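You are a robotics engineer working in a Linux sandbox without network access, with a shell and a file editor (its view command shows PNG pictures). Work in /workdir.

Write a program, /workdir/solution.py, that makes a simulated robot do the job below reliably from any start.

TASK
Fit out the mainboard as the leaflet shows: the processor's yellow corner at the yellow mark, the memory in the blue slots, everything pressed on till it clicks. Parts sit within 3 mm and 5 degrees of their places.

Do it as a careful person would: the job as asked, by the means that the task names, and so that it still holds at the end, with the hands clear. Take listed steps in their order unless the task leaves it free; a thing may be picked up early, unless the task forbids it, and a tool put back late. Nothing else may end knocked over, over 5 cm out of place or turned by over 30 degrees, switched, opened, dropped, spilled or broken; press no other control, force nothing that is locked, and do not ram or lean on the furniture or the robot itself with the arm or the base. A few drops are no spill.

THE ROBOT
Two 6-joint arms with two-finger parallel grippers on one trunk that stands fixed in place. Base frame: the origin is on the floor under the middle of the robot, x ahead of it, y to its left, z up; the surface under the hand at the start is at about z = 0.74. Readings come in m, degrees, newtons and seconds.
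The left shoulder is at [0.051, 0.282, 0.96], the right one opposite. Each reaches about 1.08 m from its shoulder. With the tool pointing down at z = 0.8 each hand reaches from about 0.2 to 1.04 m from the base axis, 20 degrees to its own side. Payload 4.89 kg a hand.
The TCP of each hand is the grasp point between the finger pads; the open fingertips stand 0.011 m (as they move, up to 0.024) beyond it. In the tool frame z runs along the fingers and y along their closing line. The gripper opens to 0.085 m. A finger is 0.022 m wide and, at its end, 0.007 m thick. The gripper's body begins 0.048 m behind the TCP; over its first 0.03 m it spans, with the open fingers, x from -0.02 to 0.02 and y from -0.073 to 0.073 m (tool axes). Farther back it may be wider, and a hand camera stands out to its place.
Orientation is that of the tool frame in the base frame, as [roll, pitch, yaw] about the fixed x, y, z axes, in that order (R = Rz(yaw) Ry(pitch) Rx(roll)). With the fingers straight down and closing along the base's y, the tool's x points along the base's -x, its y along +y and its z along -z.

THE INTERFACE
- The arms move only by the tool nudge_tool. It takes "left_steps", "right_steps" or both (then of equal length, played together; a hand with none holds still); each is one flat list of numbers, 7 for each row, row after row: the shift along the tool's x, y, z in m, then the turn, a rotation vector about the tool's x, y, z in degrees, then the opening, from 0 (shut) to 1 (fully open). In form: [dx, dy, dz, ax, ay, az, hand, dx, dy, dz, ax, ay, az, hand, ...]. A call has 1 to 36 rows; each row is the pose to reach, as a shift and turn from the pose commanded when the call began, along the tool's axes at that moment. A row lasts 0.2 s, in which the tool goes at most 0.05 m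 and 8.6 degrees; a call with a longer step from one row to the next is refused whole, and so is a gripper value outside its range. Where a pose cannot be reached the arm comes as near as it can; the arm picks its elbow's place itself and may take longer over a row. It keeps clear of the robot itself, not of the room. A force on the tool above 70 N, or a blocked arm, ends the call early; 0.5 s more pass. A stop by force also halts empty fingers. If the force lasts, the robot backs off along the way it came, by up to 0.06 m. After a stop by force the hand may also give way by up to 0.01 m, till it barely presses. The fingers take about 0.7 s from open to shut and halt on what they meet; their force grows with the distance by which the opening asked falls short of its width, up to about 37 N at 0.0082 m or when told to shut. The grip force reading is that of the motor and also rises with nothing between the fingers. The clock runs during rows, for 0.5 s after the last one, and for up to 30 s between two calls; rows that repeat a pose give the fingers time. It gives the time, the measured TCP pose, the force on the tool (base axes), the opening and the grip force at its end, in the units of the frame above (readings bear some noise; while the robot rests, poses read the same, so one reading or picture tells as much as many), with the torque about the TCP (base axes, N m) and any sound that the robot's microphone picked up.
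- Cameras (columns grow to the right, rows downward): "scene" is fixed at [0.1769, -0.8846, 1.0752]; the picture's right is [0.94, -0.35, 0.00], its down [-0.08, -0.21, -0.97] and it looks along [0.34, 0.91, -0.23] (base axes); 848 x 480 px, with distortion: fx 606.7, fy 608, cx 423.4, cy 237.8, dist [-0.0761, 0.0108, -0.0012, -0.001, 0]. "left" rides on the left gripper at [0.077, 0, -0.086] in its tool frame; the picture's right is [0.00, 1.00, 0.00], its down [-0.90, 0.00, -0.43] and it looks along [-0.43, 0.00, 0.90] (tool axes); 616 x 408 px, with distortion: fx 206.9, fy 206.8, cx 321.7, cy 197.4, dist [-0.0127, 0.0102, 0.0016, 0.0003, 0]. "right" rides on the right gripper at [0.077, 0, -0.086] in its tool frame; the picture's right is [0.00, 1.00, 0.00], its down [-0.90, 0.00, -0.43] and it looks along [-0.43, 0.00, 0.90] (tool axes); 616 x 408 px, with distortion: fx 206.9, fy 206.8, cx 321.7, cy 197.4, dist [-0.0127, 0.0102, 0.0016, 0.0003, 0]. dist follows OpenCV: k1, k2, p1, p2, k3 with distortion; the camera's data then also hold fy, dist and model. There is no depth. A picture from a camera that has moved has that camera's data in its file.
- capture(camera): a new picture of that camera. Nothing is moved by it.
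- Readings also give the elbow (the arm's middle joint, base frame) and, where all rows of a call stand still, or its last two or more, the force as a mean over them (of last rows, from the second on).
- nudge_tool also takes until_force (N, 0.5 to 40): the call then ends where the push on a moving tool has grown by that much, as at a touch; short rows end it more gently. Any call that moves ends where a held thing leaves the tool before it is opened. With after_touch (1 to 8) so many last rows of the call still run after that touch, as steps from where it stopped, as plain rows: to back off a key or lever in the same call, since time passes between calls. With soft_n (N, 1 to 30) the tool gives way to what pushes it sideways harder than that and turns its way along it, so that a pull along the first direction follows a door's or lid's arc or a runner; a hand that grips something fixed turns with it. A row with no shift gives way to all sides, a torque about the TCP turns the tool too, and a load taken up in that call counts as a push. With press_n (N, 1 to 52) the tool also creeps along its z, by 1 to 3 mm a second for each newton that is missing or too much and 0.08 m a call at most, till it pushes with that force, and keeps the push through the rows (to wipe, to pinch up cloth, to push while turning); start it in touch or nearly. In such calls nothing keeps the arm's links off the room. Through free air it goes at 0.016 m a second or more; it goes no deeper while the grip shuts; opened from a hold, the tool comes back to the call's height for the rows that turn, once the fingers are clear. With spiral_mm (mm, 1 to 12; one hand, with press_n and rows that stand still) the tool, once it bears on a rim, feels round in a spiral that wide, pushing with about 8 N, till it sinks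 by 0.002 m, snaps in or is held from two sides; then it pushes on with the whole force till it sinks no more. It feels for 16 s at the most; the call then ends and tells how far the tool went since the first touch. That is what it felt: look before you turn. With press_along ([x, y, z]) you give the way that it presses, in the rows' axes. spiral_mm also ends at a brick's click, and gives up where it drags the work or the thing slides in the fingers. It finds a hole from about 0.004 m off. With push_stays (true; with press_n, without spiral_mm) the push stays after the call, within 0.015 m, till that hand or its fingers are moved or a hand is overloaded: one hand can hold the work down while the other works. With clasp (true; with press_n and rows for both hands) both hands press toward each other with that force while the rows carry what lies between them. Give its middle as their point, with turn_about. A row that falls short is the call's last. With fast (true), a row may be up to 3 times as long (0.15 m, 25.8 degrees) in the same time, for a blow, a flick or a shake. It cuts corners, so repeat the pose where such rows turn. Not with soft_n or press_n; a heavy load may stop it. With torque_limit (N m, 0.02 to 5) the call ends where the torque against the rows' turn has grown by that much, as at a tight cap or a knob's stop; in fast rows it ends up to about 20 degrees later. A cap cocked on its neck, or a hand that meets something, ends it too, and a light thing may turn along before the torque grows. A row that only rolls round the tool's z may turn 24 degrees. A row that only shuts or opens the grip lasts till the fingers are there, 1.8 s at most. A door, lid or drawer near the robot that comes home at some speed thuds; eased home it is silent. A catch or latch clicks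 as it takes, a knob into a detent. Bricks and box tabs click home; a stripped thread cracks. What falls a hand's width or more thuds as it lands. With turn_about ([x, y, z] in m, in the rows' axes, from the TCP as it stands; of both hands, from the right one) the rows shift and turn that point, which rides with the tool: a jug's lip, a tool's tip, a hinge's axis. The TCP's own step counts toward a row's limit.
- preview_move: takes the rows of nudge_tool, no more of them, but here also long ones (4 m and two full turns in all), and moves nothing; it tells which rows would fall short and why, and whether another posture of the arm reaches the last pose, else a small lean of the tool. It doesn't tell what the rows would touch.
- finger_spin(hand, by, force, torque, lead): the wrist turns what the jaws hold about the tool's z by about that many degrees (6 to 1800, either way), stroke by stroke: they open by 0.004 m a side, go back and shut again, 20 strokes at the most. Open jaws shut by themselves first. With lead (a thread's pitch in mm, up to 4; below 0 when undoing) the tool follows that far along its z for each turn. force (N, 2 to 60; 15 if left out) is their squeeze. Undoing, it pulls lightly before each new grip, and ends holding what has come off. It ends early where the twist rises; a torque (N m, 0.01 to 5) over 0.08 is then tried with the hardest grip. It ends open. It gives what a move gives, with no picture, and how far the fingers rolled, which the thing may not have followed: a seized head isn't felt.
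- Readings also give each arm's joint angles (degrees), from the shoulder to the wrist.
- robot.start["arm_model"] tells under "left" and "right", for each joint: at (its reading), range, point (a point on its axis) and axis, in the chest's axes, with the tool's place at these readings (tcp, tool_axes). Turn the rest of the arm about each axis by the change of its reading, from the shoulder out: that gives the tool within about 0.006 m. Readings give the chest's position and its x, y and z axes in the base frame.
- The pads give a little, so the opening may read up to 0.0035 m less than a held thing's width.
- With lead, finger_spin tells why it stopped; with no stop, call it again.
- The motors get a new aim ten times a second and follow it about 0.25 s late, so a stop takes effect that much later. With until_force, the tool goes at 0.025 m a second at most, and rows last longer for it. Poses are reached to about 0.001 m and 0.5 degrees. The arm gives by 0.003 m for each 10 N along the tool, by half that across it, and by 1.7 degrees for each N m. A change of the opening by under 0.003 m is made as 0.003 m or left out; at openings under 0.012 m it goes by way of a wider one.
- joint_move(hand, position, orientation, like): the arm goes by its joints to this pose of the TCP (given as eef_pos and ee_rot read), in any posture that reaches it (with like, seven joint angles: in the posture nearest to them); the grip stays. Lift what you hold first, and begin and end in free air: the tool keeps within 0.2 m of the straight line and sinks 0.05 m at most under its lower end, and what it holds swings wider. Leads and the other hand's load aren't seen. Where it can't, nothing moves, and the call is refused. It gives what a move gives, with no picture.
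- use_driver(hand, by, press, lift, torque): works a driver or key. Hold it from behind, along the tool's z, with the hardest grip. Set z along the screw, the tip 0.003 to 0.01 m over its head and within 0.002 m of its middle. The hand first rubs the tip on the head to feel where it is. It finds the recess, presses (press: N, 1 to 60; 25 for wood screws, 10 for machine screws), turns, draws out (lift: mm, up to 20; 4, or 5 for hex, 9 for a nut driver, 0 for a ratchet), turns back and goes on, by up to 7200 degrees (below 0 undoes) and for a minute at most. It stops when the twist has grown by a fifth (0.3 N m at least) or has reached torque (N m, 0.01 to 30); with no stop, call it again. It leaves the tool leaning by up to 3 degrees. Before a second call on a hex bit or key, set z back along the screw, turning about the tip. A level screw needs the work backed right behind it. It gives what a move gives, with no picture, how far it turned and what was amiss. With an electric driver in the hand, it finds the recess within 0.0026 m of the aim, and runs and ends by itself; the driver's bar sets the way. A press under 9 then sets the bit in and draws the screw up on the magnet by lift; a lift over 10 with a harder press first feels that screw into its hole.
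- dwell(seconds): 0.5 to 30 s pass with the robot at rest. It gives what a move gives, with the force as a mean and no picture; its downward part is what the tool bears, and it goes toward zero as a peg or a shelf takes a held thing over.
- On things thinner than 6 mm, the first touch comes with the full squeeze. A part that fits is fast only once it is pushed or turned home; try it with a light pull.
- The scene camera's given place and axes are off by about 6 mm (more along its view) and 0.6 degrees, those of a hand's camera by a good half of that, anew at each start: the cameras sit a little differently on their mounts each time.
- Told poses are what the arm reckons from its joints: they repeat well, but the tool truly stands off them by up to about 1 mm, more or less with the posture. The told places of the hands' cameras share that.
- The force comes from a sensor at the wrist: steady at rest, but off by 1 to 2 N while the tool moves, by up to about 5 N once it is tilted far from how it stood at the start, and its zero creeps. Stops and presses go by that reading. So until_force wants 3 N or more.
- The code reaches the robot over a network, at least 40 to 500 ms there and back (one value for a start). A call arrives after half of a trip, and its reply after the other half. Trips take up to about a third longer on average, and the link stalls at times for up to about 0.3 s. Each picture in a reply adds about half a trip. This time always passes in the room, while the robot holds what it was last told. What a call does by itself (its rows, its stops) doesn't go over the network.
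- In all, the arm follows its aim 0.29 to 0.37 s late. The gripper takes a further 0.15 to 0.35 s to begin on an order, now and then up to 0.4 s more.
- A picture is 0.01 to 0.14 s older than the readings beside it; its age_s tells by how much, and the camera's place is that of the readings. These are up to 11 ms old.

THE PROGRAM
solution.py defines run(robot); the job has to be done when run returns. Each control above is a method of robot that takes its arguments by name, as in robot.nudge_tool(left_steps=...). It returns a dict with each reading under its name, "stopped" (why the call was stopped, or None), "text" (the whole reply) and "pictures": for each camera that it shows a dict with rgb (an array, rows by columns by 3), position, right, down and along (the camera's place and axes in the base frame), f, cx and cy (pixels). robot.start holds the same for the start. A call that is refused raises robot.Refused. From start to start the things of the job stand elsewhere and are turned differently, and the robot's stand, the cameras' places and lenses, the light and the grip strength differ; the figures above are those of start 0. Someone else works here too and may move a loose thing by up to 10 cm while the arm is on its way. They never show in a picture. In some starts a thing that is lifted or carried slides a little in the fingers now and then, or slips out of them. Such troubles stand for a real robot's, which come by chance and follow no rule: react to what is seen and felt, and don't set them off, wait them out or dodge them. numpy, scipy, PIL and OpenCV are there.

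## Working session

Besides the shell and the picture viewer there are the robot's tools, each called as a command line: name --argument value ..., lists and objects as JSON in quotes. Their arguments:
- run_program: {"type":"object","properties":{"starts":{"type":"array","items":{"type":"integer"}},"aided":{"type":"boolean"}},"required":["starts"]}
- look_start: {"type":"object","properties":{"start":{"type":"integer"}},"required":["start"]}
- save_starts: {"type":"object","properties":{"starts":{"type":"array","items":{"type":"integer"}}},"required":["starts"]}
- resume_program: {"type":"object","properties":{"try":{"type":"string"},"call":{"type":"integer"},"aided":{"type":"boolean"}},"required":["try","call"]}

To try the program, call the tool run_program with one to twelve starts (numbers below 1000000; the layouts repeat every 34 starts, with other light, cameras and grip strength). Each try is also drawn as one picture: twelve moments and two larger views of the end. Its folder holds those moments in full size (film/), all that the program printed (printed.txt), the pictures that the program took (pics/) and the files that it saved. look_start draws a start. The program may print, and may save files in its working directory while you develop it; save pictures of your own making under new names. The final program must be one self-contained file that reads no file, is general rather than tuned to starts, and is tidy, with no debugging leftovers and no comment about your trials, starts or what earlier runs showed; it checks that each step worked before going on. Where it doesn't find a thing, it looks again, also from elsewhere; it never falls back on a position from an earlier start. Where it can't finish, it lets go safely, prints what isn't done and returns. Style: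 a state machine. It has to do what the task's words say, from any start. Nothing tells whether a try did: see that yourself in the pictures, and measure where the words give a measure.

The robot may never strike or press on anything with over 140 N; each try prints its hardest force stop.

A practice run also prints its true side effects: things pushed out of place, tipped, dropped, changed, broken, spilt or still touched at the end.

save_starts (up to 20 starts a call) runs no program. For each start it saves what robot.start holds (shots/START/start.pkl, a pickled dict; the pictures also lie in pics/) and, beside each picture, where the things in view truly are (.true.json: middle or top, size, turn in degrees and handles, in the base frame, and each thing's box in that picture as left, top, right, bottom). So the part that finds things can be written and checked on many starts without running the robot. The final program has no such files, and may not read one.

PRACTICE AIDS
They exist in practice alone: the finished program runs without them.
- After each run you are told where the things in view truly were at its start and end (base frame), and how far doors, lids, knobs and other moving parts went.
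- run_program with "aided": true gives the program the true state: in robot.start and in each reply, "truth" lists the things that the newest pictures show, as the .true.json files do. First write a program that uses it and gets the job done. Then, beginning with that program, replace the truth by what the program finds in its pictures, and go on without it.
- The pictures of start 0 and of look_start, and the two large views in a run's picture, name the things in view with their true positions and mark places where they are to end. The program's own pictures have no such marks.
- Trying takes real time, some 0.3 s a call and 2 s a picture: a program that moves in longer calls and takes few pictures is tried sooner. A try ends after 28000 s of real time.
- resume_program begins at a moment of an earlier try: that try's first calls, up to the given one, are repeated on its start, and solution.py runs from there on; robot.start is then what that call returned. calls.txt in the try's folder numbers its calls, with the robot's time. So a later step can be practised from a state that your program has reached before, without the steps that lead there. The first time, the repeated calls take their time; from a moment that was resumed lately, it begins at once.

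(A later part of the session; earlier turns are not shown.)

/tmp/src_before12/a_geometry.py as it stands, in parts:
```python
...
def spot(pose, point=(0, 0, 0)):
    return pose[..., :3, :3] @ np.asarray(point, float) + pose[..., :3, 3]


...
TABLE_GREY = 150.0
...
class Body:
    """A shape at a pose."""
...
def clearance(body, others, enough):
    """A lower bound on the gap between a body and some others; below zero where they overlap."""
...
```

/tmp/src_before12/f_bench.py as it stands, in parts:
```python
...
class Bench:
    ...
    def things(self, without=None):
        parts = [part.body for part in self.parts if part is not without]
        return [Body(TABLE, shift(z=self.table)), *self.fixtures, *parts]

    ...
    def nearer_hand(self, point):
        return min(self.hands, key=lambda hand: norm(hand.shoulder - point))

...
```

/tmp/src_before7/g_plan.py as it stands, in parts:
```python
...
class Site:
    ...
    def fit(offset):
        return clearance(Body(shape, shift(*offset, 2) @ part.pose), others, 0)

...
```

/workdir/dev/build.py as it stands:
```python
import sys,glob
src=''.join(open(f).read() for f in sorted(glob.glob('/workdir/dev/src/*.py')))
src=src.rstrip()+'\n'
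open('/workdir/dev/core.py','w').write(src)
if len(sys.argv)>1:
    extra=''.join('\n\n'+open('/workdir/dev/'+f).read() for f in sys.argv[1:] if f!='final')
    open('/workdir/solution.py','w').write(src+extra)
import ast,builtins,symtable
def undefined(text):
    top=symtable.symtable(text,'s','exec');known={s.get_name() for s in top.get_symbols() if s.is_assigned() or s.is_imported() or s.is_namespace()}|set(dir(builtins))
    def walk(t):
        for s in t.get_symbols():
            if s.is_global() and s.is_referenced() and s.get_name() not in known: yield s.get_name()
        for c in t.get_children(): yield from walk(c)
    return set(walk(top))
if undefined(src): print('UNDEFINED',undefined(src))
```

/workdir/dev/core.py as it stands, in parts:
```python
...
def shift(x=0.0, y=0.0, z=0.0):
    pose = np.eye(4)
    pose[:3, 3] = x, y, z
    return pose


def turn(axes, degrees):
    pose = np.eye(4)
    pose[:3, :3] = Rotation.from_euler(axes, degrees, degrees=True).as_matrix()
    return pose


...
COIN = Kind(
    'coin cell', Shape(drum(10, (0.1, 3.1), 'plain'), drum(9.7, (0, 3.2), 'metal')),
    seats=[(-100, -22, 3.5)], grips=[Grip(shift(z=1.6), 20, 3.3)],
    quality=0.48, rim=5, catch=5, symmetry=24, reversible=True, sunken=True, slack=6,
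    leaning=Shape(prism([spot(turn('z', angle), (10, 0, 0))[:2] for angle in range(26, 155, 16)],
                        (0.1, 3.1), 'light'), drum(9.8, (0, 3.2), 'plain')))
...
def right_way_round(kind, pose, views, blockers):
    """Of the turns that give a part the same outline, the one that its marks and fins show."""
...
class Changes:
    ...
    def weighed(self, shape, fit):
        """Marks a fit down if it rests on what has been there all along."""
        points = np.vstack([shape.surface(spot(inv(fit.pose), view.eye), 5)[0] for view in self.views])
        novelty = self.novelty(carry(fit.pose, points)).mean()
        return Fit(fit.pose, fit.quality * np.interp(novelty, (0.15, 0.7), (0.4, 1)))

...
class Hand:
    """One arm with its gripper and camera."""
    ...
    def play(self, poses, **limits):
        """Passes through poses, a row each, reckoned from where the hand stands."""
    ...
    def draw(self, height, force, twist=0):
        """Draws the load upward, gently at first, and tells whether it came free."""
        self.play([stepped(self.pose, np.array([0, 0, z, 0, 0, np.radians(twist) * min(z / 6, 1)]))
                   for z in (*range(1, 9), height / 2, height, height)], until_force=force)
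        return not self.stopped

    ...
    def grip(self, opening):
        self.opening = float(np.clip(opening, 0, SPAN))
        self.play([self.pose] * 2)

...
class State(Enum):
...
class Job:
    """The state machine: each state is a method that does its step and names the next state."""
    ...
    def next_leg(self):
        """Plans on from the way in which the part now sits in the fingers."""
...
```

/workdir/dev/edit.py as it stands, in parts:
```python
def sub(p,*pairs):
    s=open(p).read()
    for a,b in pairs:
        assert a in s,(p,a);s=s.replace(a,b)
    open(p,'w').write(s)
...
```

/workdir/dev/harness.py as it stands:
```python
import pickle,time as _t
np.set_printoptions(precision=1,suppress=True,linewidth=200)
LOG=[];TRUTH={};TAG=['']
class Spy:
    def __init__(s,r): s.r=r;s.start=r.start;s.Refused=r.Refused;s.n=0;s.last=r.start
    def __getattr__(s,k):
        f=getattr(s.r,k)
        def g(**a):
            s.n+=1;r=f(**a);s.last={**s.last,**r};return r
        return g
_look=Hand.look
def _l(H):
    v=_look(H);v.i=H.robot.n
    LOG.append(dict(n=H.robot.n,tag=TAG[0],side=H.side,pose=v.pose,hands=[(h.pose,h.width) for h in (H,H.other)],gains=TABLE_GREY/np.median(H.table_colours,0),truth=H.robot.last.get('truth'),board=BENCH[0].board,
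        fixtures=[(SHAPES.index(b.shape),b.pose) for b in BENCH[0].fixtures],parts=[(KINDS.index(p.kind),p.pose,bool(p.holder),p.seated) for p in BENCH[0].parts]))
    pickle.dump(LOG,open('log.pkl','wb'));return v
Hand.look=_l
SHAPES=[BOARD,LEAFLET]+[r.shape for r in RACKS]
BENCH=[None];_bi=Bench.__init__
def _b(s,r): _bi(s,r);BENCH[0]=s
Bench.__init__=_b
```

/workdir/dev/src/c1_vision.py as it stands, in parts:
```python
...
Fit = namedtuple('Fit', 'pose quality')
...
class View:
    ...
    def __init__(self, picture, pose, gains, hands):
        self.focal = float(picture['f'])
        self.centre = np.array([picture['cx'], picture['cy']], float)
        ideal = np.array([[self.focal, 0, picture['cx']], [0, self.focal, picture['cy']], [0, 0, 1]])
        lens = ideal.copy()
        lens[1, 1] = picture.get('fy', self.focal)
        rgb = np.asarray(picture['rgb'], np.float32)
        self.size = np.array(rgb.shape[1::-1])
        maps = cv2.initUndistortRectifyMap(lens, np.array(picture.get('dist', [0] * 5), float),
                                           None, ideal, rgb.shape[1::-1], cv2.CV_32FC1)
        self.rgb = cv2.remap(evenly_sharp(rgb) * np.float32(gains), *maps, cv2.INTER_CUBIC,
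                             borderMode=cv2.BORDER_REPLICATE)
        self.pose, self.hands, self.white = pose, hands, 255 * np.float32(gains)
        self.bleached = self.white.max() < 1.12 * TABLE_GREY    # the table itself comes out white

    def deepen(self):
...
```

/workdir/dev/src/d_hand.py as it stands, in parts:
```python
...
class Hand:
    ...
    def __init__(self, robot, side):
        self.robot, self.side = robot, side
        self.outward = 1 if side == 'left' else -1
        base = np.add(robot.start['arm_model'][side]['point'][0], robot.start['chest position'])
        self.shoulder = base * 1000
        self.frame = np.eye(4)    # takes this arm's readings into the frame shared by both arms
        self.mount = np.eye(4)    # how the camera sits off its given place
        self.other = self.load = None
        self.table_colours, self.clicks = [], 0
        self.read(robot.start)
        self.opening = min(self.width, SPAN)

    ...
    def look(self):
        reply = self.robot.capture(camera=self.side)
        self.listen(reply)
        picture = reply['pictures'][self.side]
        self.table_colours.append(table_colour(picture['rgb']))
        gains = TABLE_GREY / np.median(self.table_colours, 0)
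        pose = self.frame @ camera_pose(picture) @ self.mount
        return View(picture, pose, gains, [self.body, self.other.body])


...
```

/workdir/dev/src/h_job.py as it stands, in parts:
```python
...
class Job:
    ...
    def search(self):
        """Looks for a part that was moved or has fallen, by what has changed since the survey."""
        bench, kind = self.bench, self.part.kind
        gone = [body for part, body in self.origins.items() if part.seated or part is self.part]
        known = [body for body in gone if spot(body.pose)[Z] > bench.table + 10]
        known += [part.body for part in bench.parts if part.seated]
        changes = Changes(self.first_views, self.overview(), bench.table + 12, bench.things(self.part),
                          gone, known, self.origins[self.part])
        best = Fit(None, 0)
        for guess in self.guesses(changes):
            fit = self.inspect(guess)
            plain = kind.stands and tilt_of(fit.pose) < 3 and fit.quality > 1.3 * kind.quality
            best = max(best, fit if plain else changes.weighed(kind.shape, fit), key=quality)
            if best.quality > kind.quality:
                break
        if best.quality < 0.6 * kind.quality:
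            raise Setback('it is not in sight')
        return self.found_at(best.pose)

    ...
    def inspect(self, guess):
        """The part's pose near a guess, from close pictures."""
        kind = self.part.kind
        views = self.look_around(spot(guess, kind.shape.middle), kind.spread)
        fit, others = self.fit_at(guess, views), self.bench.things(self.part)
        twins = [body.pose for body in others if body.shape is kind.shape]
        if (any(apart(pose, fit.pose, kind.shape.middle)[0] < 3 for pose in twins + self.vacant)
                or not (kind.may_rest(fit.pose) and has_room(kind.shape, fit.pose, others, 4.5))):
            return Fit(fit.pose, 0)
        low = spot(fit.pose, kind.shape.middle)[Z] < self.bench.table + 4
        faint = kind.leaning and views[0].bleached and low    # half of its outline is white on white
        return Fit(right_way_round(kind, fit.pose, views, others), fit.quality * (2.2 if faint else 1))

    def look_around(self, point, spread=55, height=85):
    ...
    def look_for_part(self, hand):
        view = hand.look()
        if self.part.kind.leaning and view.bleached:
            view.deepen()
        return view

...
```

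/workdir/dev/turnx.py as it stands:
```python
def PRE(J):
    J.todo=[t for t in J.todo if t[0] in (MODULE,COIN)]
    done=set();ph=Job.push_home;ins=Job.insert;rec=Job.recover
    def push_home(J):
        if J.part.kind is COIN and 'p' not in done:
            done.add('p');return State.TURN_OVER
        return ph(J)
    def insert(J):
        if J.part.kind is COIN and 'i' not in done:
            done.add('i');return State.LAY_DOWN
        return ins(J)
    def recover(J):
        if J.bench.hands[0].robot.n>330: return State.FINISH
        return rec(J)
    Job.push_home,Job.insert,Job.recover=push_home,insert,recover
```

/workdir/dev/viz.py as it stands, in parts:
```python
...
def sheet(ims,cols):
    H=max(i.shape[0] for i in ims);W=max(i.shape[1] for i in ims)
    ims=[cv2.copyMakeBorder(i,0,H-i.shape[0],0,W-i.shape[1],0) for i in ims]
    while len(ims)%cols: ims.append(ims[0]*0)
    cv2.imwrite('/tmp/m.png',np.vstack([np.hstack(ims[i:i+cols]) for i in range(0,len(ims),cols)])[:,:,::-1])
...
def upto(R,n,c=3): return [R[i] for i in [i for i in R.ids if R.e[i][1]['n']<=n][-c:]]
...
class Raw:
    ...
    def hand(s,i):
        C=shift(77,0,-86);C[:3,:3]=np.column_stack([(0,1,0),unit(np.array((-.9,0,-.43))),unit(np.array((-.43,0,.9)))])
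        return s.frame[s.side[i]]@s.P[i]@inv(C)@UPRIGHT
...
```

```bash
cd /workdir; grep -n "coin" runs/039_start324/trace.txt | head -1; awk '/== locate coin/{f=1} f' runs/039_start324/trace.txt | grep -v register | cut -c1-190 | head -230
```

```text
36:  89    184 == locate coin cell
  89    184 == locate coin cell
  97    197    fit_at [-145.9 -272.2 2.2 y-14.1 t0.0] q0.14 moved 8.7 14.1
  97    197    end cpu 0.4 [-149.7 -271.5 -5.6 y0.1 t0.0] truth-mine [-9.4  4.5 -4.9] yaw -10.0 tilt 47.0
  97    197 == search coin cell
 129    243    search [-159.1 -267.9 -9.2 y13.2 t48.8] q0.79
 129    243    search [-159.1 -267.9 -9.0 y36.7 t48.7] q0.80
 135    259    fit_at [-159.0 -267.8 -9.3 y-99.9 t48.4] q0.77 moved 0.4 136.6
 135    259    weighed 0.77
 135    259    end cpu 11.5 [-159.0 -267.8 -9.3 y-99.9 t48.4] truth-mine [ 1.1  0.6 -0.7] yaw -10.0 tilt 47.0
 135    259 == pick coin cell
 135    259    plan_route r(w20.0 o33 y-10 t4 c0.3+3.1)=>r(w20.0 o26 y-15 t45 c5.6+3.1)
 137    263    refine [-158.8 -267.5 -9.3 y-101.0 t48.4] q0.80 moved 0.4 0.0
 141    272    feel r 45 5N -> False [-168.5 -265.7 11.0 y-10.3 t3.8] F[ 0.2 -0.4  0. ] w32.9 clicks 0
 142    273    grip r 0.0 -> 20.0 F[0.3 0.  0.3]
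 143    277    draw True [-168.8 -265.5 41.3 y-10.3 t3.8] w20.0
 143    277    end cpu 2.2 [-159.1 -267.3 20.9 y-9.9 t48.4] truth-mine [ 1.2  0.1 -0.9] yaw -10.0 tilt 47.0
 143    277 == measure coin cell
 149    290    fit_in_hand change [-1.  -0.1  1.8 -0.1 12.8 -0. ] q0.56
 149    290    plan_route r(w20.0 o26 y-15 t32 c4.3+0.0)=>r(w20.0 o26 y-15 t32 c4.3+0.0)
 149    290    end cpu 0.5 [-65.2 0.2 105.0 y-35.5 t31.8] truth-mine [ 1.1  0.7 -2.3] yaw 55.0 tilt 43.0
 149    290 == lay_down coin cell
 152    297    feel r 50 5N -> True [-8.1 -201.9 38.3 y0.7 t0.1] F[ 0.1 -0.7  2.5] w20.0 clicks 0
 153    299    grip r 20.8 -> 20.5 F[ 0.3 -0.5  0.7]
 154    300    grip r 34.0 -> 34.5 F[-0.1  0.  -0.1]
 155    303    feel r 45 20N -> False [-8.8 -202.2 82.9 y0.7 t0.1] F[-0.2 -0.5 -0.1] w34.5 clicks 0
 155    303    end cpu 0.2 [-1.0 -201.7 18.9 y-89.7 t31.9] truth-mine [  0.6  20.  -37.1] yaw 237.0 tilt 164.0
 155    303 == locate coin cell
 161    310    fit_at [1.7 -198.5 18.6 y-93.0 t0.0] q0.06 moved 4.7 32.1
 161    310    end cpu 0.4 [-1.0 -201.7 18.9 y-89.7 t31.9] truth-mine [  0.6  20.  -37.1] yaw 237.0 tilt 164.0
 161    310 == search coin cell
 193    357    search [-1.7 -181.6 -15.5 y111.0 t9.8] q0.27
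 193    357    search [-1.4 -182.0 -15.8 y134.4 t19.9] q0.29
 199    371    fit_at [-1.5 -181.4 -15.5 y106.9 t0.0] q0.51 moved 0.1 10.7
 199    371    weighed 0.31
 205    378    search [-2.3 -181.8 -10.8 y-100.9 t160.2] q0.21
 205    378    search [-2.2 -181.9 -10.8 y-84.9 t162.0] q0.24
 212    396    search [-147.9 184.6 2.3 y-172.0 t95.6] q0.25
 212    396    search [-147.8 186.7 0.2 y-70.8 t95.5] q0.28
 219    413    search [-134.0 -280.7 -19.4 y10.2 t0.6] q0.37
 219    413    search [-134.2 -280.7 -18.8 y-105.2 t8.5] q0.44
 225    428    fit_at [-134.0 -280.5 -19.5 y9.9 t0.0] q0.30 moved 0.2 0.7
 225    428    end cpu 30.8 [-134.0 -280.5 -19.5 y9.9 t0.0] truth-mine [132.9  98.6   0.9] yaw 237.0 tilt 164.0
 225    428 == pick coin cell
 225    428    plan_route NONE
 225    428    plan_fetch NONE
 225    428    end cpu 15.6 [-134.0 -280.5 -19.5 y9.9 t0.0] truth-mine [132.9  98.6   0.9] yaw 237.0 tilt 164.0
 225    428 == slide_out coin cell
 225    428 !! Setback('the fingers could not get around it')  ['[-293.5 369.5 240.1 y0.3 t0.1]', '[-139.0 -280.8 67.7 y0.1 t0.1]']
 225    428    end cpu 3.7 [-134.0 -280.5 -19.5 y9.9 t0.0] truth-mine [132.9  98.6   0.9] yaw 237.0 tilt 164.0
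 225    428 PRINT coin cell, SLIDE_OUT: the fingers could not get around it
 225    428 == recover coin cell
 226    449    grip r 85.0 -> 84.9 F[ 0.7  0.  -0.2]
 227    452    feel r 45 20N -> False [-139.5 -280.6 112.4 y0.1 t0.2] F[ 0.   0.1 -0.1] w84.9 clicks 0
 228    454    feel r 25 9N -> False [-139.1 -280.5 137.8 y0.1 t0.2] F[ 0.5 -0.1 -0.8] w84.9 clicks 0
 228    454    end cpu 0.0 [-134.0 -280.5 -16.6 y9.9 t0.0] truth-mine [132.9  98.6  -1.9] yaw 237.0 tilt 164.0
 228    454 == locate coin cell
 234    461    fit_at [-134.7 -279.8 -16.8 y11.5 t0.0] q0.23 moved 1.0 1.6
 234    461    end cpu 0.4 [-134.0 -280.5 -16.6 y9.9 t0.0] truth-mine [132.9  98.6  -1.9] yaw 237.0 tilt 164.0
 234    461 == search coin cell
 266    508    search [-1.5 -181.1 -12.7 y-45.5 t166.2] q0.32
 266    508    search [-1.7 -181.0 -12.9 y20.1 t161.7] q0.34
 272    522    fit_at [-1.5 -181.3 -12.5 y-11.1 t180.0] q0.40 moved 0.2 13.9
 272    522    weighed 0.24
 278    529    search [-134.6 -280.7 -17.7 y5.0 t24.7] q0.29
 278    529    search [-134.5 -280.8 -17.0 y102.7 t172.5] q0.35
 284    544    fit_at [-134.5 -280.7 -18.1 y4.0 t20.9] q0.29 moved 0.4 4.7
 284    544    weighed 0.63
 284    544    end cpu 18.9 [-134.5 -280.7 -18.1 y4.0 t20.9] truth-mine [133.2  99.2  -0.3] yaw 237.0 tilt 164.0
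 284    544 == pick coin cell
 284    544    plan_route NONE
 284    544    plan_fetch NONE
 284    544    end cpu 14.6 [-134.5 -280.7 -18.1 y4.0 t20.9] truth-mine [133.2  99.2  -0.3] yaw 237.0 tilt 164.0
 284    544 == slide_out coin cell
 285    562    grip r 0.0 -> 0.0 F[0.1 0.5 0.2]
 287    569    feel r 32 5N -> False [-131.7 -256.8 7.4 y5.7 t0.2] F[ 0.  -0.2  1.7] w0.0 clicks 0
 289    574    feel r 59 9N -> False [-126.2 -315.5 7.8 y5.7 t0.2] F[-0.3  0.   0. ] w0.0 clicks 0
 290    575 !! Setback('the fingers could not get around it')  ['[-293.4 368.3 240.8 y0.4 t0.1]', '[-126.5 -312.4 8.5 y5.7 t0.2]']
 290    575    end cpu 1.0 [-129.2 -335.4 -18.1 y4.0 t20.9] truth-mine [127.9 153.9  -0.3] yaw 237.0 tilt 164.0
 290    575 PRINT coin cell, SLIDE_OUT: the fingers could not get around it
 290    575 == recover coin cell
 291    577    grip r 5.0 -> 6.0 F[-0.3  0.1 -0.4]
 292    580    feel r 45 20N -> False [-127.0 -312.3 53.5 y5.7 t0.2] F[-0.4 -0.5 -0.2] w6.0 clicks 0
 293    582    feel r 25 9N -> False [-126.4 -312.8 78.5 y5.7 t0.2] F[-0.1 -0.6  0.2] w6.0 clicks 0
 293    582    end cpu 0.0 [-129.2 -335.4 -18.1 y4.0 t20.9] truth-mine [127.9 153.9  -0.3] yaw 237.0 tilt 164.0
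 293    582 == locate coin cell
 299    588    fit_at [-126.1 -340.9 -15.6 y8.9 t0.0] q0.03 moved 6.3 21.5
 299    588    end cpu 0.4 [-129.2 -335.4 -18.1 y4.0 t20.9] truth-mine [127.9 153.9  -0.3] yaw 237.0 tilt 164.0
 299    588 == search coin cell
 331    635    search [-152.9 -298.5 -12.4 y5.7 t56.9] q0.24
 331    635    search [-159.4 -296.8 -10.8 y7.3 t63.5] q0.31
 337    648    fit_at [-164.1 -293.2 -9.6 y19.3 t90.0] q0.13 moved 6.2 28.1
 337    648    weighed 0.00
 343    655    search [-144.1 -297.6 -13.3 y13.9 t59.4] q0.26
 343    655    search [-163.0 -292.2 -8.1 y35.1 t86.4] q0.21
 349    670    search [-167.6 -282.0 -12.5 y39.4 t136.4] q0.25
 349    670    search [-167.1 -287.8 -9.0 y-147.4 t91.6] q0.28
 355    685    search [-1.9 -180.9 -12.7 y-90.9 t160.7] q0.26
 355    685    search [-1.8 -180.9 -12.7 y62.9 t161.1] q0.30
 363    706    search nothing
 363    706    search [-142.2 187.8 -0.9 y96.9 t68.6] q0.23
 370    720    search [-134.1 -289.9 -5.9 y-175.0 t97.0] q0.31
 370    720    search [-162.0 -295.3 -7.5 y-175.2 t125.9] q0.30
 376    735    fit_at [-162.2 -293.2 -10.4 y0.4 t110.0] q0.20 moved 3.1 177.7
 376    735    weighed 0.20
 376    735    search [-134.1 -289.9 -5.9 y-175.0 t97.0] q0.31
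 376    735    search [-136.5 -229.4 -9.5 y-168.4 t46.6] q0.49
 382    751    fit_at [-135.4 -227.7 -9.9 y-169.5 t0.0] q0.30 moved 1.2 46.6
 382    751    weighed 0.24
 388    759    search [-134.9 -281.2 -16.3 y0.9 t37.6] q0.27
 388    759    search [-130.7 -279.2 -9.9 y80.6 t129.3] q0.31
 394    775    fit_at [-125.4 -280.1 -16.5 y-99.2 t90.1] q0.43 moved 7.5 171.6
 394    775    weighed 0.00
 394    775    search [-138.8 -229.8 -8.9 y-1.0 t46.0] q0.54
 394    775    search [-138.1 -229.9 -9.0 y-165.7 t47.0] q0.55
 400    790    fit_at [-135.7 -227.7 -9.5 y-164.9 t0.0] q0.31 moved 2.7 47.0
 400    790    weighed 0.26
 407    803    search nothing
 407    803    search nothing
 407    803    search [119.5 -82.6 -3.4 y-13.5 t70.5] q0.28
 407    803    search [-26.3 -77.7 0.5 y-72.7 t77.2] q0.23
 407    803    search [-134.2 -189.3 -20.8 y-19.1 t0.0] q0.33
 415    832    fit_at [-133.8 -189.4 -20.6 y-23.8 t0.0] q0.34 moved 0.5 4.8
 415    832    end cpu 86.7 [-133.8 -189.4 -20.6 y-23.8 t0.0] truth-mine [132.5   7.5   2.1] yaw 237.0 tilt 164.0
 415    832 == pick coin cell
 415    832    plan_route NONE
 415    832    plan_fetch NONE
 415    832    end cpu 17.1 [-133.8 -189.4 -20.6 y-23.8 t0.0] truth-mine [132.5   7.5   2.1] yaw 237.0 tilt 164.0
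 415    832 == slide_out coin cell
 415    832 !! Setback('the fingers could not get around it')  ['[-292.1 369.7 240.9 y0.1 t0.1]', '[-138.9 -189.6 65.5 y0.2 t0.1]']
 415    832    end cpu 4.9 [-133.8 -189.4 -20.6 y-23.8 t0.0] truth-mine [132.5   7.5   2.1] yaw 237.0 tilt 164.0
 415    832 PRINT coin cell, SLIDE_OUT: the fingers could not get around it
 415    832 PRINT SKIP coin cell
 415    832 SKIP
 415    832 == choose coin cell
 415    832 == review coin cell
 423    867    end cpu 1.0 [-104.0 18.0 2.3 y0.0 t0.0] truth-mine [ 0.4  0.1 -1.2] yaw 0.0 tilt 0.0
 423    867    review LEAN security module CHOOSE 0.5 truth-mine [ 0.4  0.1 -1.2] yaw 0.0 tilt 0.0
 423    867 == choose security module
 423    867 == finish security module
 424    869    grip l 85.1 -> 85.1 F[ 0.6 -0.2 -0.3]
 425    872    feel l 45 20N -> False [-94.2 18.6 145.8 y0.1 t0.1] F[ 0.3  0.1 -0.6] w85.1 clicks 1
 426    874    feel l 25 9N -> False [-94.7 18.7 171.1 y0.1 t0.1] F[ 0.1  0.3 -0.5] w85.1 clicks 1
 427    878 PRINT the mainboard is fitted out
 427    878    end cpu 0.0 [-104.0 18.0 2.3 y0.0 t0.0] truth-mine [ 0.4  0.1 -1.2] yaw 0.0 tilt 0.0
 431    884 ENDTILT 18 [('coin cel', 164)]
```

```bash
cd /workdir; ls -l --time-style=full-iso runs/039_start324 | cut -c30-; cd dev; python3 - <<'EOF'
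from edit import *
sub('src/h_job.py',
('''            best = max(best, fit if plain else changes.weighed(kind.shape, fit), key=quality)
''','''            trusted = plain or self.faint(fit.pose)
            best = max(best, fit if trusted else changes.weighed(kind.shape, fit), key=quality)
'''),
('''        low = spot(fit.pose, kind.shape.middle)[Z] < self.bench.table + 4
        faint = kind.leaning and views[0].bleached and low    # half of its outline is white on white
        return Fit(right_way_round(kind, fit.pose, views, others), fit.quality * (2.2 if faint else 1))
''','''        allowance = 2.2 if self.faint(fit.pose) else 1
        return Fit(right_way_round(kind, fit.pose, views, others), fit.quality * allowance)

    def faint(self, pose):
        """Whether the part lies in the open on a bleached table, with half its outline white on white."""
        bench, body = self.bench, Body(self.part.kind.shape, pose)
        middle = spot(pose, body.shape.middle)
        return bool(self.part.kind.leaning and bench.nearer_hand(middle).dazzled
                    and middle[Z] < bench.table + 4 and clearance(body, bench.things(self.part)[1:], 4) > 3)
'''),
('''        if self.part.kind.leaning and view.bleached:''','''        if self.part.kind.leaning and hand.dazzled:'''))
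sub('src/c1_vision.py',('''        self.bleached = self.white.max() < 1.12 * TABLE_GREY    # the table itself comes out white
''',''))
sub('src/d_hand.py',('''        self.table_colours, self.clicks = [], 0
''','''        self.table_colours, self.clicks = [], 0
        self.dazzled = False      # whether the table comes out white in its pictures
'''),
('''        gains = TABLE_GREY / np.median(self.table_colours, 0)
''','''        gains = TABLE_GREY / np.median(self.table_colours, 0)
        self.dazzled = 255 * gains.max() < 1.12 * TABLE_GREY
'''))
sub('turnx.py',("if J.part.kind is COIN and 'i' not in done","if False"),("n>330","n>230"))
EOF
grep -n "def clearance" -A22 src/a_geometry.py; grep -n "def things" -A6 src/f_bench.py; grep -n "def free_patch" -A16 src/g_plan.py; python3 build.py harness.py trace.py turnx.py
```

```text
213 1970-01-01 00:00:00.000000000 +0000 calls.txt
096 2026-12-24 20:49:57.303635496 +0000 film
982 1970-01-01 00:00:00.000000000 +0000 film.png
174 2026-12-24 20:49:20.279633934 +0000 log.pkl
480 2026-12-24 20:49:20.246101957 +0000 pics
 21 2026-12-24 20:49:12.910930001 +0000 printed.txt
822 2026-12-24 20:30:08.355997672 +0000 solution.py
920 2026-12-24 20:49:20.279633934 +0000 trace.txt
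325:def clearance(body, others, enough):
326-    """A lower bound on the gap between a body and some others; below zero where they overlap."""
327-    low, high = body.bounds
328-    for other in others:
329-        if np.maximum(other.bounds[0] - high, low - other.bounds[1]).max() < enough:
330-            gaps = np.maximum(other.shape.heights_over(body.shape, other.back @ body.pose),
331-                              body.shape.heights_over(other.shape, body.back @ other.pose).T)
332-            enough = min(enough, gaps.min())
333-    return enough
334-
335-
336-def overlap(body, others):
337-    """How deep a body and any of some others run into each other."""
338-    near = [other for other in others if clearance(body, [other], 0) < 0]
339-    return max([0, *(max(body.dent_by(other), other.dent_by(body)) for other in near)])
340-
341-
342-def sight(eye, points, blockers):
343-    """How far an eye sees toward each of some points, if a body is in the way."""
344-    reach = np.full(len(points), np.inf)
345-    if len(points):
346-        low, high = np.minimum(points.min(0), eye), np.maximum(points.max(0), eye)
347-        rays = unit(points - eye)
49:    def things(self, without=None):
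50-        parts = [part.body for part in self.parts if part is not without]
51-        return [Body(TABLE, shift(z=self.table)), *self.fixtures, *parts]
52-
53-    @property
54-    def extent(self):
55-        """Two corners of a stretch that is surely table, since the board and the racks stand on it."""
108:def free_patch(bench, part):
109-    """A bare spot of the table, among the fixtures, that both hands reach."""
110-    low, high = bench.extent
111-    probe, others = Shape(box(1, 1, (2, 120))), bench.things(part)[1:]
112-    spots = lattice((high - low) / 2 - 20, 15) + [*(low + high) / 2, bench.table]
113-
114-    def merit(point):
115-        room = clearance(Body(probe, shift(*point)), others, part.kind.shape.radius + 45)
116-        reached = sum(hand.reaches(shift(z=130) @ shift(*point)) and hand.outward * point[Y] > -270
117-                      for hand in bench.hands)
118-        return room + 25 * reached - norm(point - spot(bench.board)) / 30
119-
120-    return shift(*max(spots, key=merit))
121-
122-
123-def meeting(bench, part, giver, taker):
124-    """Stands in the air at which one hand can take a part over from the other, if any."""
```

run_program --starts '[201]' --aided true

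```text
start 201: the program ran to its end; ended at 287 s after 153 calls; force stops 0; side effects: none; picture: runs/040_start201/film.png
truly, at the start (base frame, m): processor middle [0.513, -0.249, 0.756], turned -90.0 degrees; processor heat sink middle [0.864, -0.308, 0.758], turned -161.0 degrees; coin cell middle [0.513, -0.309, 0.756], turned -90.0 degrees; push pin middle [0.623, -0.375, 0.762], turned -90.0 degrees; push pin middle [0.663, -0.375, 0.762], turned -90.0 degrees; push pin middle [0.703, -0.375, 0.762], turned -90.0 degrees; push pin middle [0.743, -0.375, 0.762], turned -90.0 degrees; cooler fan middle [0.52, -0.4, 0.747], turned -105.0 degrees; memory stick middle [0.723, 0.269, 0.76], turned -90.0 degrees; memory stick middle [0.723, 0.233, 0.76], turned -90.0 degrees; memory stick middle [0.723, 0.197, 0.76], turned -90.0 degrees; memory stick middle [0.723, 0.161, 0.76], turned -90.0 degrees; red video card middle [0.574, 0.223, 0.784], turned -90.0 degrees; blue network card middle [0.516, 0.235, 0.784], turned -90.0 degrees; security module middle [0.518, 0.147, 0.757], turned -90.0 degrees; narrow heat sink middle [0.507, 0.075, 0.752], turned 60.0 degrees
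truly, at the end (base frame, m): processor middle [0.513, -0.249, 0.756], turned -90.0 degrees; processor heat sink middle [0.864, -0.308, 0.758], turned -161.0 degrees; coin cell middle [0.563, -0.062, 0.765], turned -103.0 degrees; push pin middle [0.623, -0.375, 0.762], turned -90.0 degrees; push pin middle [0.663, -0.375, 0.762], turned -90.0 degrees; push pin middle [0.703, -0.375, 0.762], turned -90.0 degrees; push pin middle [0.743, -0.375, 0.762], turned -90.0 degrees; cooler fan middle [0.52, -0.4, 0.747], turned -105.0 degrees; memory stick middle [0.723, 0.269, 0.76], turned -90.0 degrees; memory stick middle [0.723, 0.233, 0.76], turned -90.0 degrees; memory stick middle [0.723, 0.197, 0.76], turned -90.0 degrees; memory stick middle [0.723, 0.161, 0.76], turned -90.0 degrees; red video card middle [0.574, 0.223, 0.784], turned -90.0 degrees; blue network card middle [0.516, 0.235, 0.784], turned -90.0 degrees; security module middle [0.559, -0.022, 0.776], turned -90.0 degrees; narrow heat sink middle [0.507, 0.075, 0.752], turned 60.0 degrees
calls 149 time 280.8
```

```bash
cd /workdir; awk '/== locate coin/{f=1} f' runs/040_start201/trace.txt | grep -v register | cut -c1-190 | head -190
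```

```text
  88    174 == locate coin cell
  95    185    fit_at [-150.3 -268.9 -5.4 y-4.7 t0.0] q0.89 moved 1.3 4.7
  95    185    end cpu 0.3 [-150.3 -268.9 -5.4 y-4.7 t0.0] truth-mine [ 0.5  0.5 -1. ] yaw 0.0 tilt 0.0
  95    185 == pick coin cell
  95    185    plan_route r(w20.0 o42 y-5 t0 c0.0+0.0)=>r(w20.0 o26 y-0 t0 c0.2+0.0)
  97    188    refine [-150.3 -268.8 -5.4 y-4.7 t0.0] q0.85 moved 0.1 0.0
 100    195    feel r 45 5N -> False [-149.5 -268.3 16.7 y-4.6 t0.1] F[-0.5  0.   0.6] w41.4 clicks 0
 101    196    grip r 0.0 -> 20.0 F[-0.1  0.2  0.5]
 102    200    draw True [-150.0 -268.3 46.4 y-4.8 t0.1] w20.0
 102    200    plan_route r(w20.0 o26 y-15 t0 c0.2+0.0)=>r(w20.0 o26 y-15 t0 c0.2+0.0)
 102    200    end cpu 0.2 [-150.8 -268.8 24.3 y-4.7 t0.0] truth-mine [ 0.   0.4 -1.7] yaw 0.0 tilt 1.0
 102    200 == insert coin cell
 108    211    feel r 22 5N -> True [-99.4 -21.3 29.1 y-15.3 t0.3] F[-0.1  1.2  1.4] w20.0 clicks 0
 109    213    grip r 20.8 -> 20.4 F[0.  1.1 1.2]
 110    214    grip r 26.0 -> 26.3 F[0.1 0.7 1. ]
 111    217    feel r 45 20N -> False [-100.0 -21.4 73.8 y-15.3 t0.3] F[-0.2 -0.5  1.2] w26.3 clicks 0
 111    217    end cpu 0.1 [-100.0 -22.0 3.5 y-15.0 t0.0] truth-mine [0.2 0.6 0.2] yaw -11.0 tilt 0.0
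 111    217 == turn_over coin cell
 118    227    feel r 16 5N -> True [-101.0 -21.6 27.6 y0.1 t0.3] F[0.7 0.7 1.3] w23.7 clicks 0
 120    230    grip r 0.0 -> 19.6 F[-0.2 -0.5  6.5]
 121    232 !! Setback('it slipped out of the fingers')  ['[-241.6 519.5 240.7 y-0.1 t0.0]', '[-100.8 -21.8 33.6 y0.1 t0.2]']
 121    232    end cpu 0.1 [-100.8 -21.9 11.2 y0.1 t179.8] truth-mine [ 0.9  0.5 -4.3] yaw -13.0 tilt 0.0
 121    232 PRINT coin cell, TURN_OVER: it slipped out of the fingers
 121    232 == recover coin cell
 122    233    grip r 5.0 -> 5.9 F[ 0.7 -0.4  0.8]
 123    236    feel r 45 20N -> False [-101.2 -21.9 78.6 y0.1 t0.2] F[-0.1 -0.3  0.4] w5.9 clicks 0
 124    238    feel r 25 9N -> False [-101.1 -21.9 103.4 y0.1 t0.2] F[-0.1  0.4  0.3] w5.9 clicks 0
 124    238    end cpu 0.0 [-100.0 -22.0 3.5 y-15.0 t0.0] truth-mine [0.2 0.6 0.2] yaw -13.0 tilt 0.0
 124    238 == locate coin cell
 130    244    fit_at [-100.2 -22.3 4.2 y-21.9 t0.0] q0.86 moved 0.8 6.9
 130    244    end cpu 0.3 [-100.2 -22.3 4.2 y-21.9 t0.0] truth-mine [ 0.3  0.9 -0.5] yaw -13.0 tilt 0.0
 130    244 == push_home coin cell
 131    246    grip r 0.0 -> 0.0 F[-0.3 -0.2  0.5]
 134    253    feel r 17 5N -> True [-99.4 -21.7 31.0 y44.8 t0.4] F[-0.1  0.1  1.9] w0.0 clicks 0
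 135    256    feel r 16 22N -> True [-99.6 -21.3 29.9 y44.8 t0.4] F[-1.8  0.4  3.6] w0.0 clicks 1
 136    258    end cpu 0.0 [-100.0 -22.0 3.5 y-15.0 t0.0] truth-mine [ 0.2  0.6 -0.8] yaw -13.0 tilt 0.0
 136    258 == choose coin cell
 136    258 == review coin cell
 142    264    end cpu 0.9 [-104.0 18.0 2.3 y-0.0 t0.0] truth-mine [ 0.1  0.6 -1. ] yaw 0.0 tilt 0.0
 142    264    review LEAN security module CHOOSE 0.0 truth-mine [ 0.1  0.6 -1. ] yaw 0.0 tilt 0.0
 142    264 == choose security module
 142    264 == finish security module
 143    266    grip r 85.0 -> 84.7 F[0.3 0.4 0.5]
 144    269    feel r 45 20N -> False [-93.7 18.3 146.4 y0.1 t0.1] F[ 0.1 -0.6  0.3] w84.7 clicks 1
 145    271    feel r 25 9N -> False [-93.9 18.1 171.7 y0.1 t0.1] F[-0.1 -0.6  1.1] w84.7 clicks 1
 146    272    grip r 85.0 -> 84.7 F[ 0.3 -1.   1.1]
 147    275    feel r 45 20N -> False [-94.1 18.1 216.8 y0.1 t0.1] F[-0.4 -0.9  0.5] w84.7 clicks 1
 148    277    feel r 25 9N -> False [-93.8 18.3 241.6 y0.1 t0.1] F[-0.1  0.1  0.9] w84.7 clicks 1
 149    281 PRINT the mainboard is fitted out
 149    281    end cpu 0.0 [-104.0 18.0 2.3 y-0.0 t0.0] truth-mine [ 0.1  0.6 -1. ] yaw 0.0 tilt 0.0
 153    287 ENDTILT 16 []
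```

```bash
cd /workdir/dev; ./py <<'EOF'
R=Run('040_start201')
V=upto(R,106,1)+upto(R,117,1)+upto(R,130,3)+upto(R,142,3)
at=spot(V[0].l['board'],(-100,-22,5))
sheet([draw(v,[],at,24,450) for v in V],4)
EOF
sed -n 116,123p ../runs/040_start201/calls.txt | cut -c1-300
```

```text
116 223.2 s nudge_tool
117 224.4 s nudge_tool
118 227.0 s nudge_tool
119 228.2 s nudge_tool
120 229.7 s nudge_tool
121 231.6 s nudge_tool
122 233.0 s nudge_tool
123 235.7 s nudge_tool
```

View /tmp/m.png

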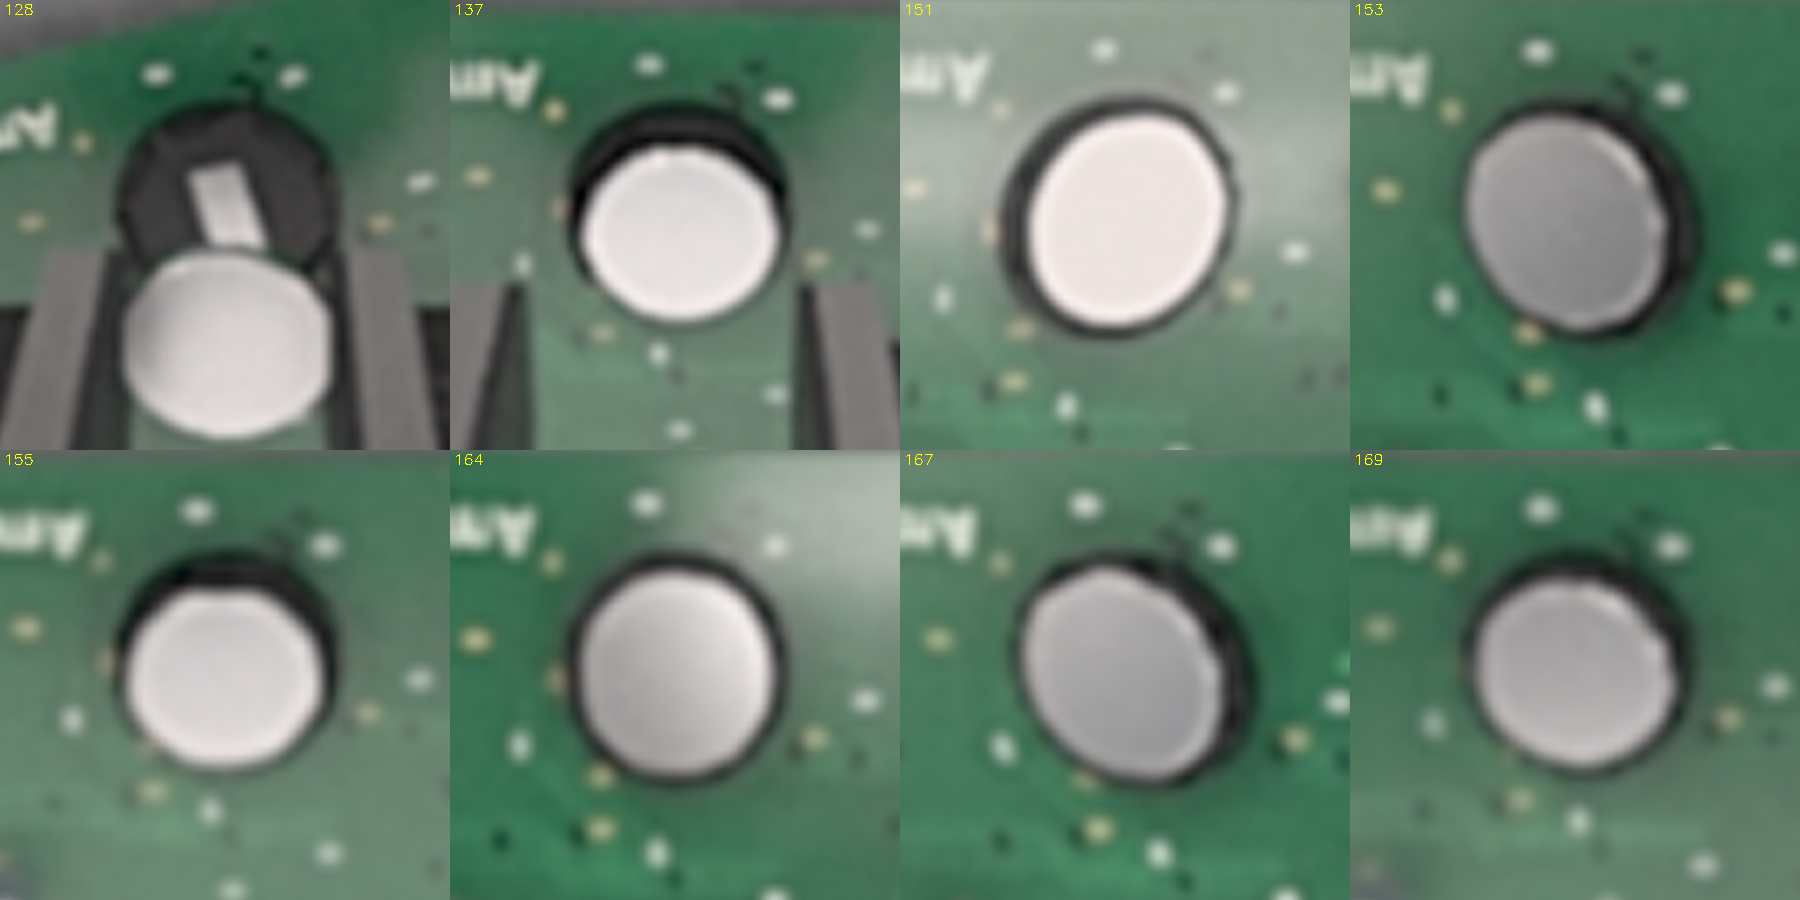

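```bash
cd /workdir/dev; cat > turnx.py <<'EOF'
def PRE(J):
    J.todo=[t for t in J.todo if t[0] is COIN]
    done=set();ins=Job.insert;rec=Job.recover;grip=Hand.grip
    def insert(J):
        if 'i' not in done:
            done.add('i');J.part.place=J.part.place@shift(z=3.2)@turn('x',180);return J.next_leg()
        return ins(J)
    def recover(J):
        if J.bench.hands[0].robot.n>215: return State.FINISH
        return rec(J)
    def g(h,o):
        if TAG[0]=='turn_over':
            n=J.turnovers
            if n==2: h.play([shift(z=1.2)@h.pose]*2)
            if n==3: o=16.5
        return grip(h,o)
    Job.insert,Job.recover,Hand.grip=insert,recover,g
    Job.search=lambda J:State.FINISH
EOF
python3 build.py harness.py trace.py turnx.py
```

```text
(no output)
```

run_program --starts '[201]' --aided true

```text
start 201: the program ran to its end; ended at 248 s after 122 calls; force stops 0; side effects: none; picture: runs/041_start201/film.png
truly, at the start (base frame, m): processor middle [0.513, -0.249, 0.756], turned -90.0 degrees; processor heat sink middle [0.864, -0.308, 0.758], turned -161.0 degrees; coin cell middle [0.513, -0.309, 0.756], turned -90.0 degrees; push pin middle [0.623, -0.375, 0.762], turned -90.0 degrees; push pin middle [0.663, -0.375, 0.762], turned -90.0 degrees; push pin middle [0.703, -0.375, 0.762], turned -90.0 degrees; push pin middle [0.743, -0.375, 0.762], turned -90.0 degrees; cooler fan middle [0.52, -0.4, 0.747], turned -105.0 degrees; memory stick middle [0.723, 0.269, 0.76], turned -90.0 degrees; memory stick middle [0.723, 0.233, 0.76], turned -90.0 degrees; memory stick middle [0.723, 0.197, 0.76], turned -90.0 degrees; memory stick middle [0.723, 0.161, 0.76], turned -90.0 degrees; red video card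 middle [0.574, 0.223, 0.784], turned -90.0 degrees; blue network card middle [0.516, 0.235, 0.784], turned -90.0 degrees; security module middle [0.518, 0.147, 0.757], turned -90.0 degrees; narrow heat sink middle [0.507, 0.075, 0.752], turned 60.0 degrees
truly, at the end (base frame, m): processor middle [0.513, -0.249, 0.756], turned -90.0 degrees; processor heat sink middle [0.864, -0.308, 0.758], turned -161.0 degrees; coin cell middle [0.563, -0.062, 0.765], turned -100.0 degrees; push pin middle [0.623, -0.375, 0.762], turned -90.0 degrees; push pin middle [0.663, -0.375, 0.762], turned -90.0 degrees; push pin middle [0.703, -0.375, 0.762], turned -90.0 degrees; push pin middle [0.743, -0.375, 0.762], turned -90.0 degrees; cooler fan middle [0.52, -0.4, 0.747], turned -105.0 degrees; memory stick middle [0.723, 0.269, 0.76], turned -90.0 degrees; memory stick middle [0.723, 0.233, 0.76], turned -90.0 degrees; memory stick middle [0.723, 0.197, 0.76], turned -90.0 degrees; memory stick middle [0.723, 0.161, 0.76], turned -90.0 degrees; red video card middle [0.574, 0.223, 0.784], turned -90.0 degrees; blue network card middle [0.516, 0.235, 0.784], turned -90.0 degrees; security module middle [0.518, 0.147, 0.757], turned -90.0 degrees; narrow heat sink middle [0.507, 0.075, 0.752], turned 60.0 degrees
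calls 118 time 241.5
```

```bash
cd /workdir; awk '/== locate coin/{f=1} f' runs/041_start201/trace.txt | grep -v register | cut -c1-190 | head -190
```

```text
  61     99 == locate coin cell
  68    139    fit_at [-149.8 -269.1 -5.3 y2.8 t0.0] q0.90 moved 1.3 2.9
  68    139    end cpu 0.3 [-149.8 -269.1 -5.3 y2.8 t0.0] truth-mine [ 0.2  0.6 -1.1] yaw 0.0 tilt 0.0
  68    139 == pick coin cell
  68    139    plan_route r(w20.0 o42 y3 t0 c0.0+0.0)=>r(w20.0 o26 y-0 t0 c0.2+0.0)
  70    141    refine [-149.8 -268.9 -5.3 y-177.2 t0.0] q0.88 moved 0.2 0.0
  71    146    feel r 45 5N -> False [-150.2 -268.7 16.6 y2.7 t0.2] F[-0.5  0.4  0.9] w42.5 clicks 0
  72    147    grip r 0.0 -> 20.0 F[-0.4  0.2  0.8]
  73    151    draw True [-149.8 -269.3 46.2 y2.7 t0.2] w20.0
  73    151    plan_route r(w20.0 o26 y-0 t0 c0.2+0.0)=>r(w20.0 o26 y-0 t0 c0.2+0.0)
  73    151    end cpu 0.2 [-149.4 -269.5 24.3 y-177.2 t0.0] truth-mine [ 0.8  1.1 -1.7] yaw 0.0 tilt 1.0
  73    151    plan_route -->-
  73    151 == lay_down coin cell
  77    164    feel r 50 5N -> True [-3.1 -201.6 3.5 y-2.0 t0.2] F[0.  0.3 2. ] w20.0 clicks 0
  78    166    grip r 20.8 -> 21.1 F[-0.2  0.3  1.3]
  79    168    grip r 34.0 -> 34.4 F[-0.1  0.3  0.9]
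  80    170    feel r 45 20N -> False [-3.1 -201.6 48.6 y-2.0 t0.2] F[-0.1  0.4  0.1] w34.4 clicks 0
  80    170    end cpu 0.2 [-2.8 -202.0 -15.2 y83.1 t179.6] truth-mine [ 0.1  0.6 -2. ] yaw -6.0 tilt 0.0
  80    170 == locate coin cell
  86    177    fit_at [-2.7 -202.1 -16.3 y31.0 t180.0] q0.65 moved 1.1 4.2
  86    177    end cpu 0.3 [-2.7 -202.1 -19.5 y-177.7 t0.0] truth-mine [-0.   0.7 -0.8] yaw -6.0 tilt 0.0
  86    177 == pick coin cell
  86    177    plan_route r(w20.0 o42 y2 t0 c0.4+5.8)=>r(w20.0 o26 y-0 t0 c0.0+5.8)
  88    180    refine [-2.6 -202.1 -19.5 y-177.7 t0.0] q0.74 moved 0.1 0.0
  92    188    feel r 51 5N -> True [-2.3 -201.7 1.6 y2.0 t0.0] F[-0.2  0.2  2.2] w42.2 clicks 0
  94    191    grip r 0.0 -> 19.6 F[-1.6  0.2 10. ]
  95    195    draw True [-2.6 -201.5 29.9 y2.0 t0.0] w19.6
  95    195    plan_route r(w19.6 o26 y-0 t0 c0.0+0.0)=>r(w19.6 o26 y-0 t0 c0.0+0.0)
  95    195    end cpu 1.2 [-3.0 -202.2 6.8 y-177.7 t0.0] truth-mine [ 0.3  0.8 -1.1] yaw -6.0 tilt 1.0
  95    195 == insert coin cell
 102    207    feel r 22 5N -> True [-99.3 -21.7 28.7 y-0.3 t0.1] F[0.  0.3 1.9] w19.6 clicks 0
 103    209    grip r 20.4 -> 20.0 F[0.  0.1 1.2]
 104    210    grip r 25.6 -> 25.9 F[0.2 0.1 1.4]
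 105    213    feel r 45 20N -> False [-99.7 -21.8 73.5 y-0.3 t0.1] F[-0.2 -0.2  0.6] w25.9 clicks 0
 105    213    end cpu 0.1 [-100.0 -22.0 3.5 y180.0 t0.0] truth-mine [0.2 0.6 0.1] yaw -10.0 tilt 0.0
 105    213 == push_home coin cell
 106    214    grip r 0.0 -> 0.0 F[-0.4 -0.1  0.6]
 109    221    feel r 17 5N -> True [-100.0 -21.7 31.0 y44.9 t0.1] F[-0.3  0.2  2. ] w0.0 clicks 0
 110    224    feel r 16 22N -> True [-99.6 -21.6 29.5 y44.9 t0.1] F[0.3 0.8 1.7] w0.0 clicks 1
 111    226    end cpu 0.0 [-100.0 -22.0 3.5 y180.0 t0.0] truth-mine [ 0.2  0.6 -0.9] yaw -10.0 tilt 0.0
 111    226 == choose coin cell
 111    226 == finish coin cell
 112    227    grip r 5.0 -> 5.9 F[ 0.4 -0.5  0.8]
 113    230    feel r 45 20N -> False [-100.8 -22.8 119.5 y44.9 t0.4] F[-0.3 -0.1  0.7] w5.9 clicks 1
 114    232    feel r 25 9N -> False [-101.3 -22.1 144.6 y44.9 t0.4] F[-0.4 -0.8  0.3] w5.9 clicks 1
 115    233    grip r 5.9 -> 5.9 F[-0.2 -0.5  0.3]
 116    236    feel r 45 20N -> False [-101.2 -22.3 189.6 y44.9 t0.4] F[ 0.  -0.7  0.3] w5.9 clicks 1
 117    238    feel r 25 9N -> False [-101.0 -22.2 214.7 y44.9 t0.4] F[-0.3  0.1  0.6] w5.9 clicks 1
 118    242 PRINT the mainboard is fitted out
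 118    242    end cpu 0.0 [-100.0 -22.0 3.5 y180.0 t0.0] truth-mine [ 0.2  0.6 -0.9] yaw -10.0 tilt 0.0
 122    248 ENDTILT 16 []
```

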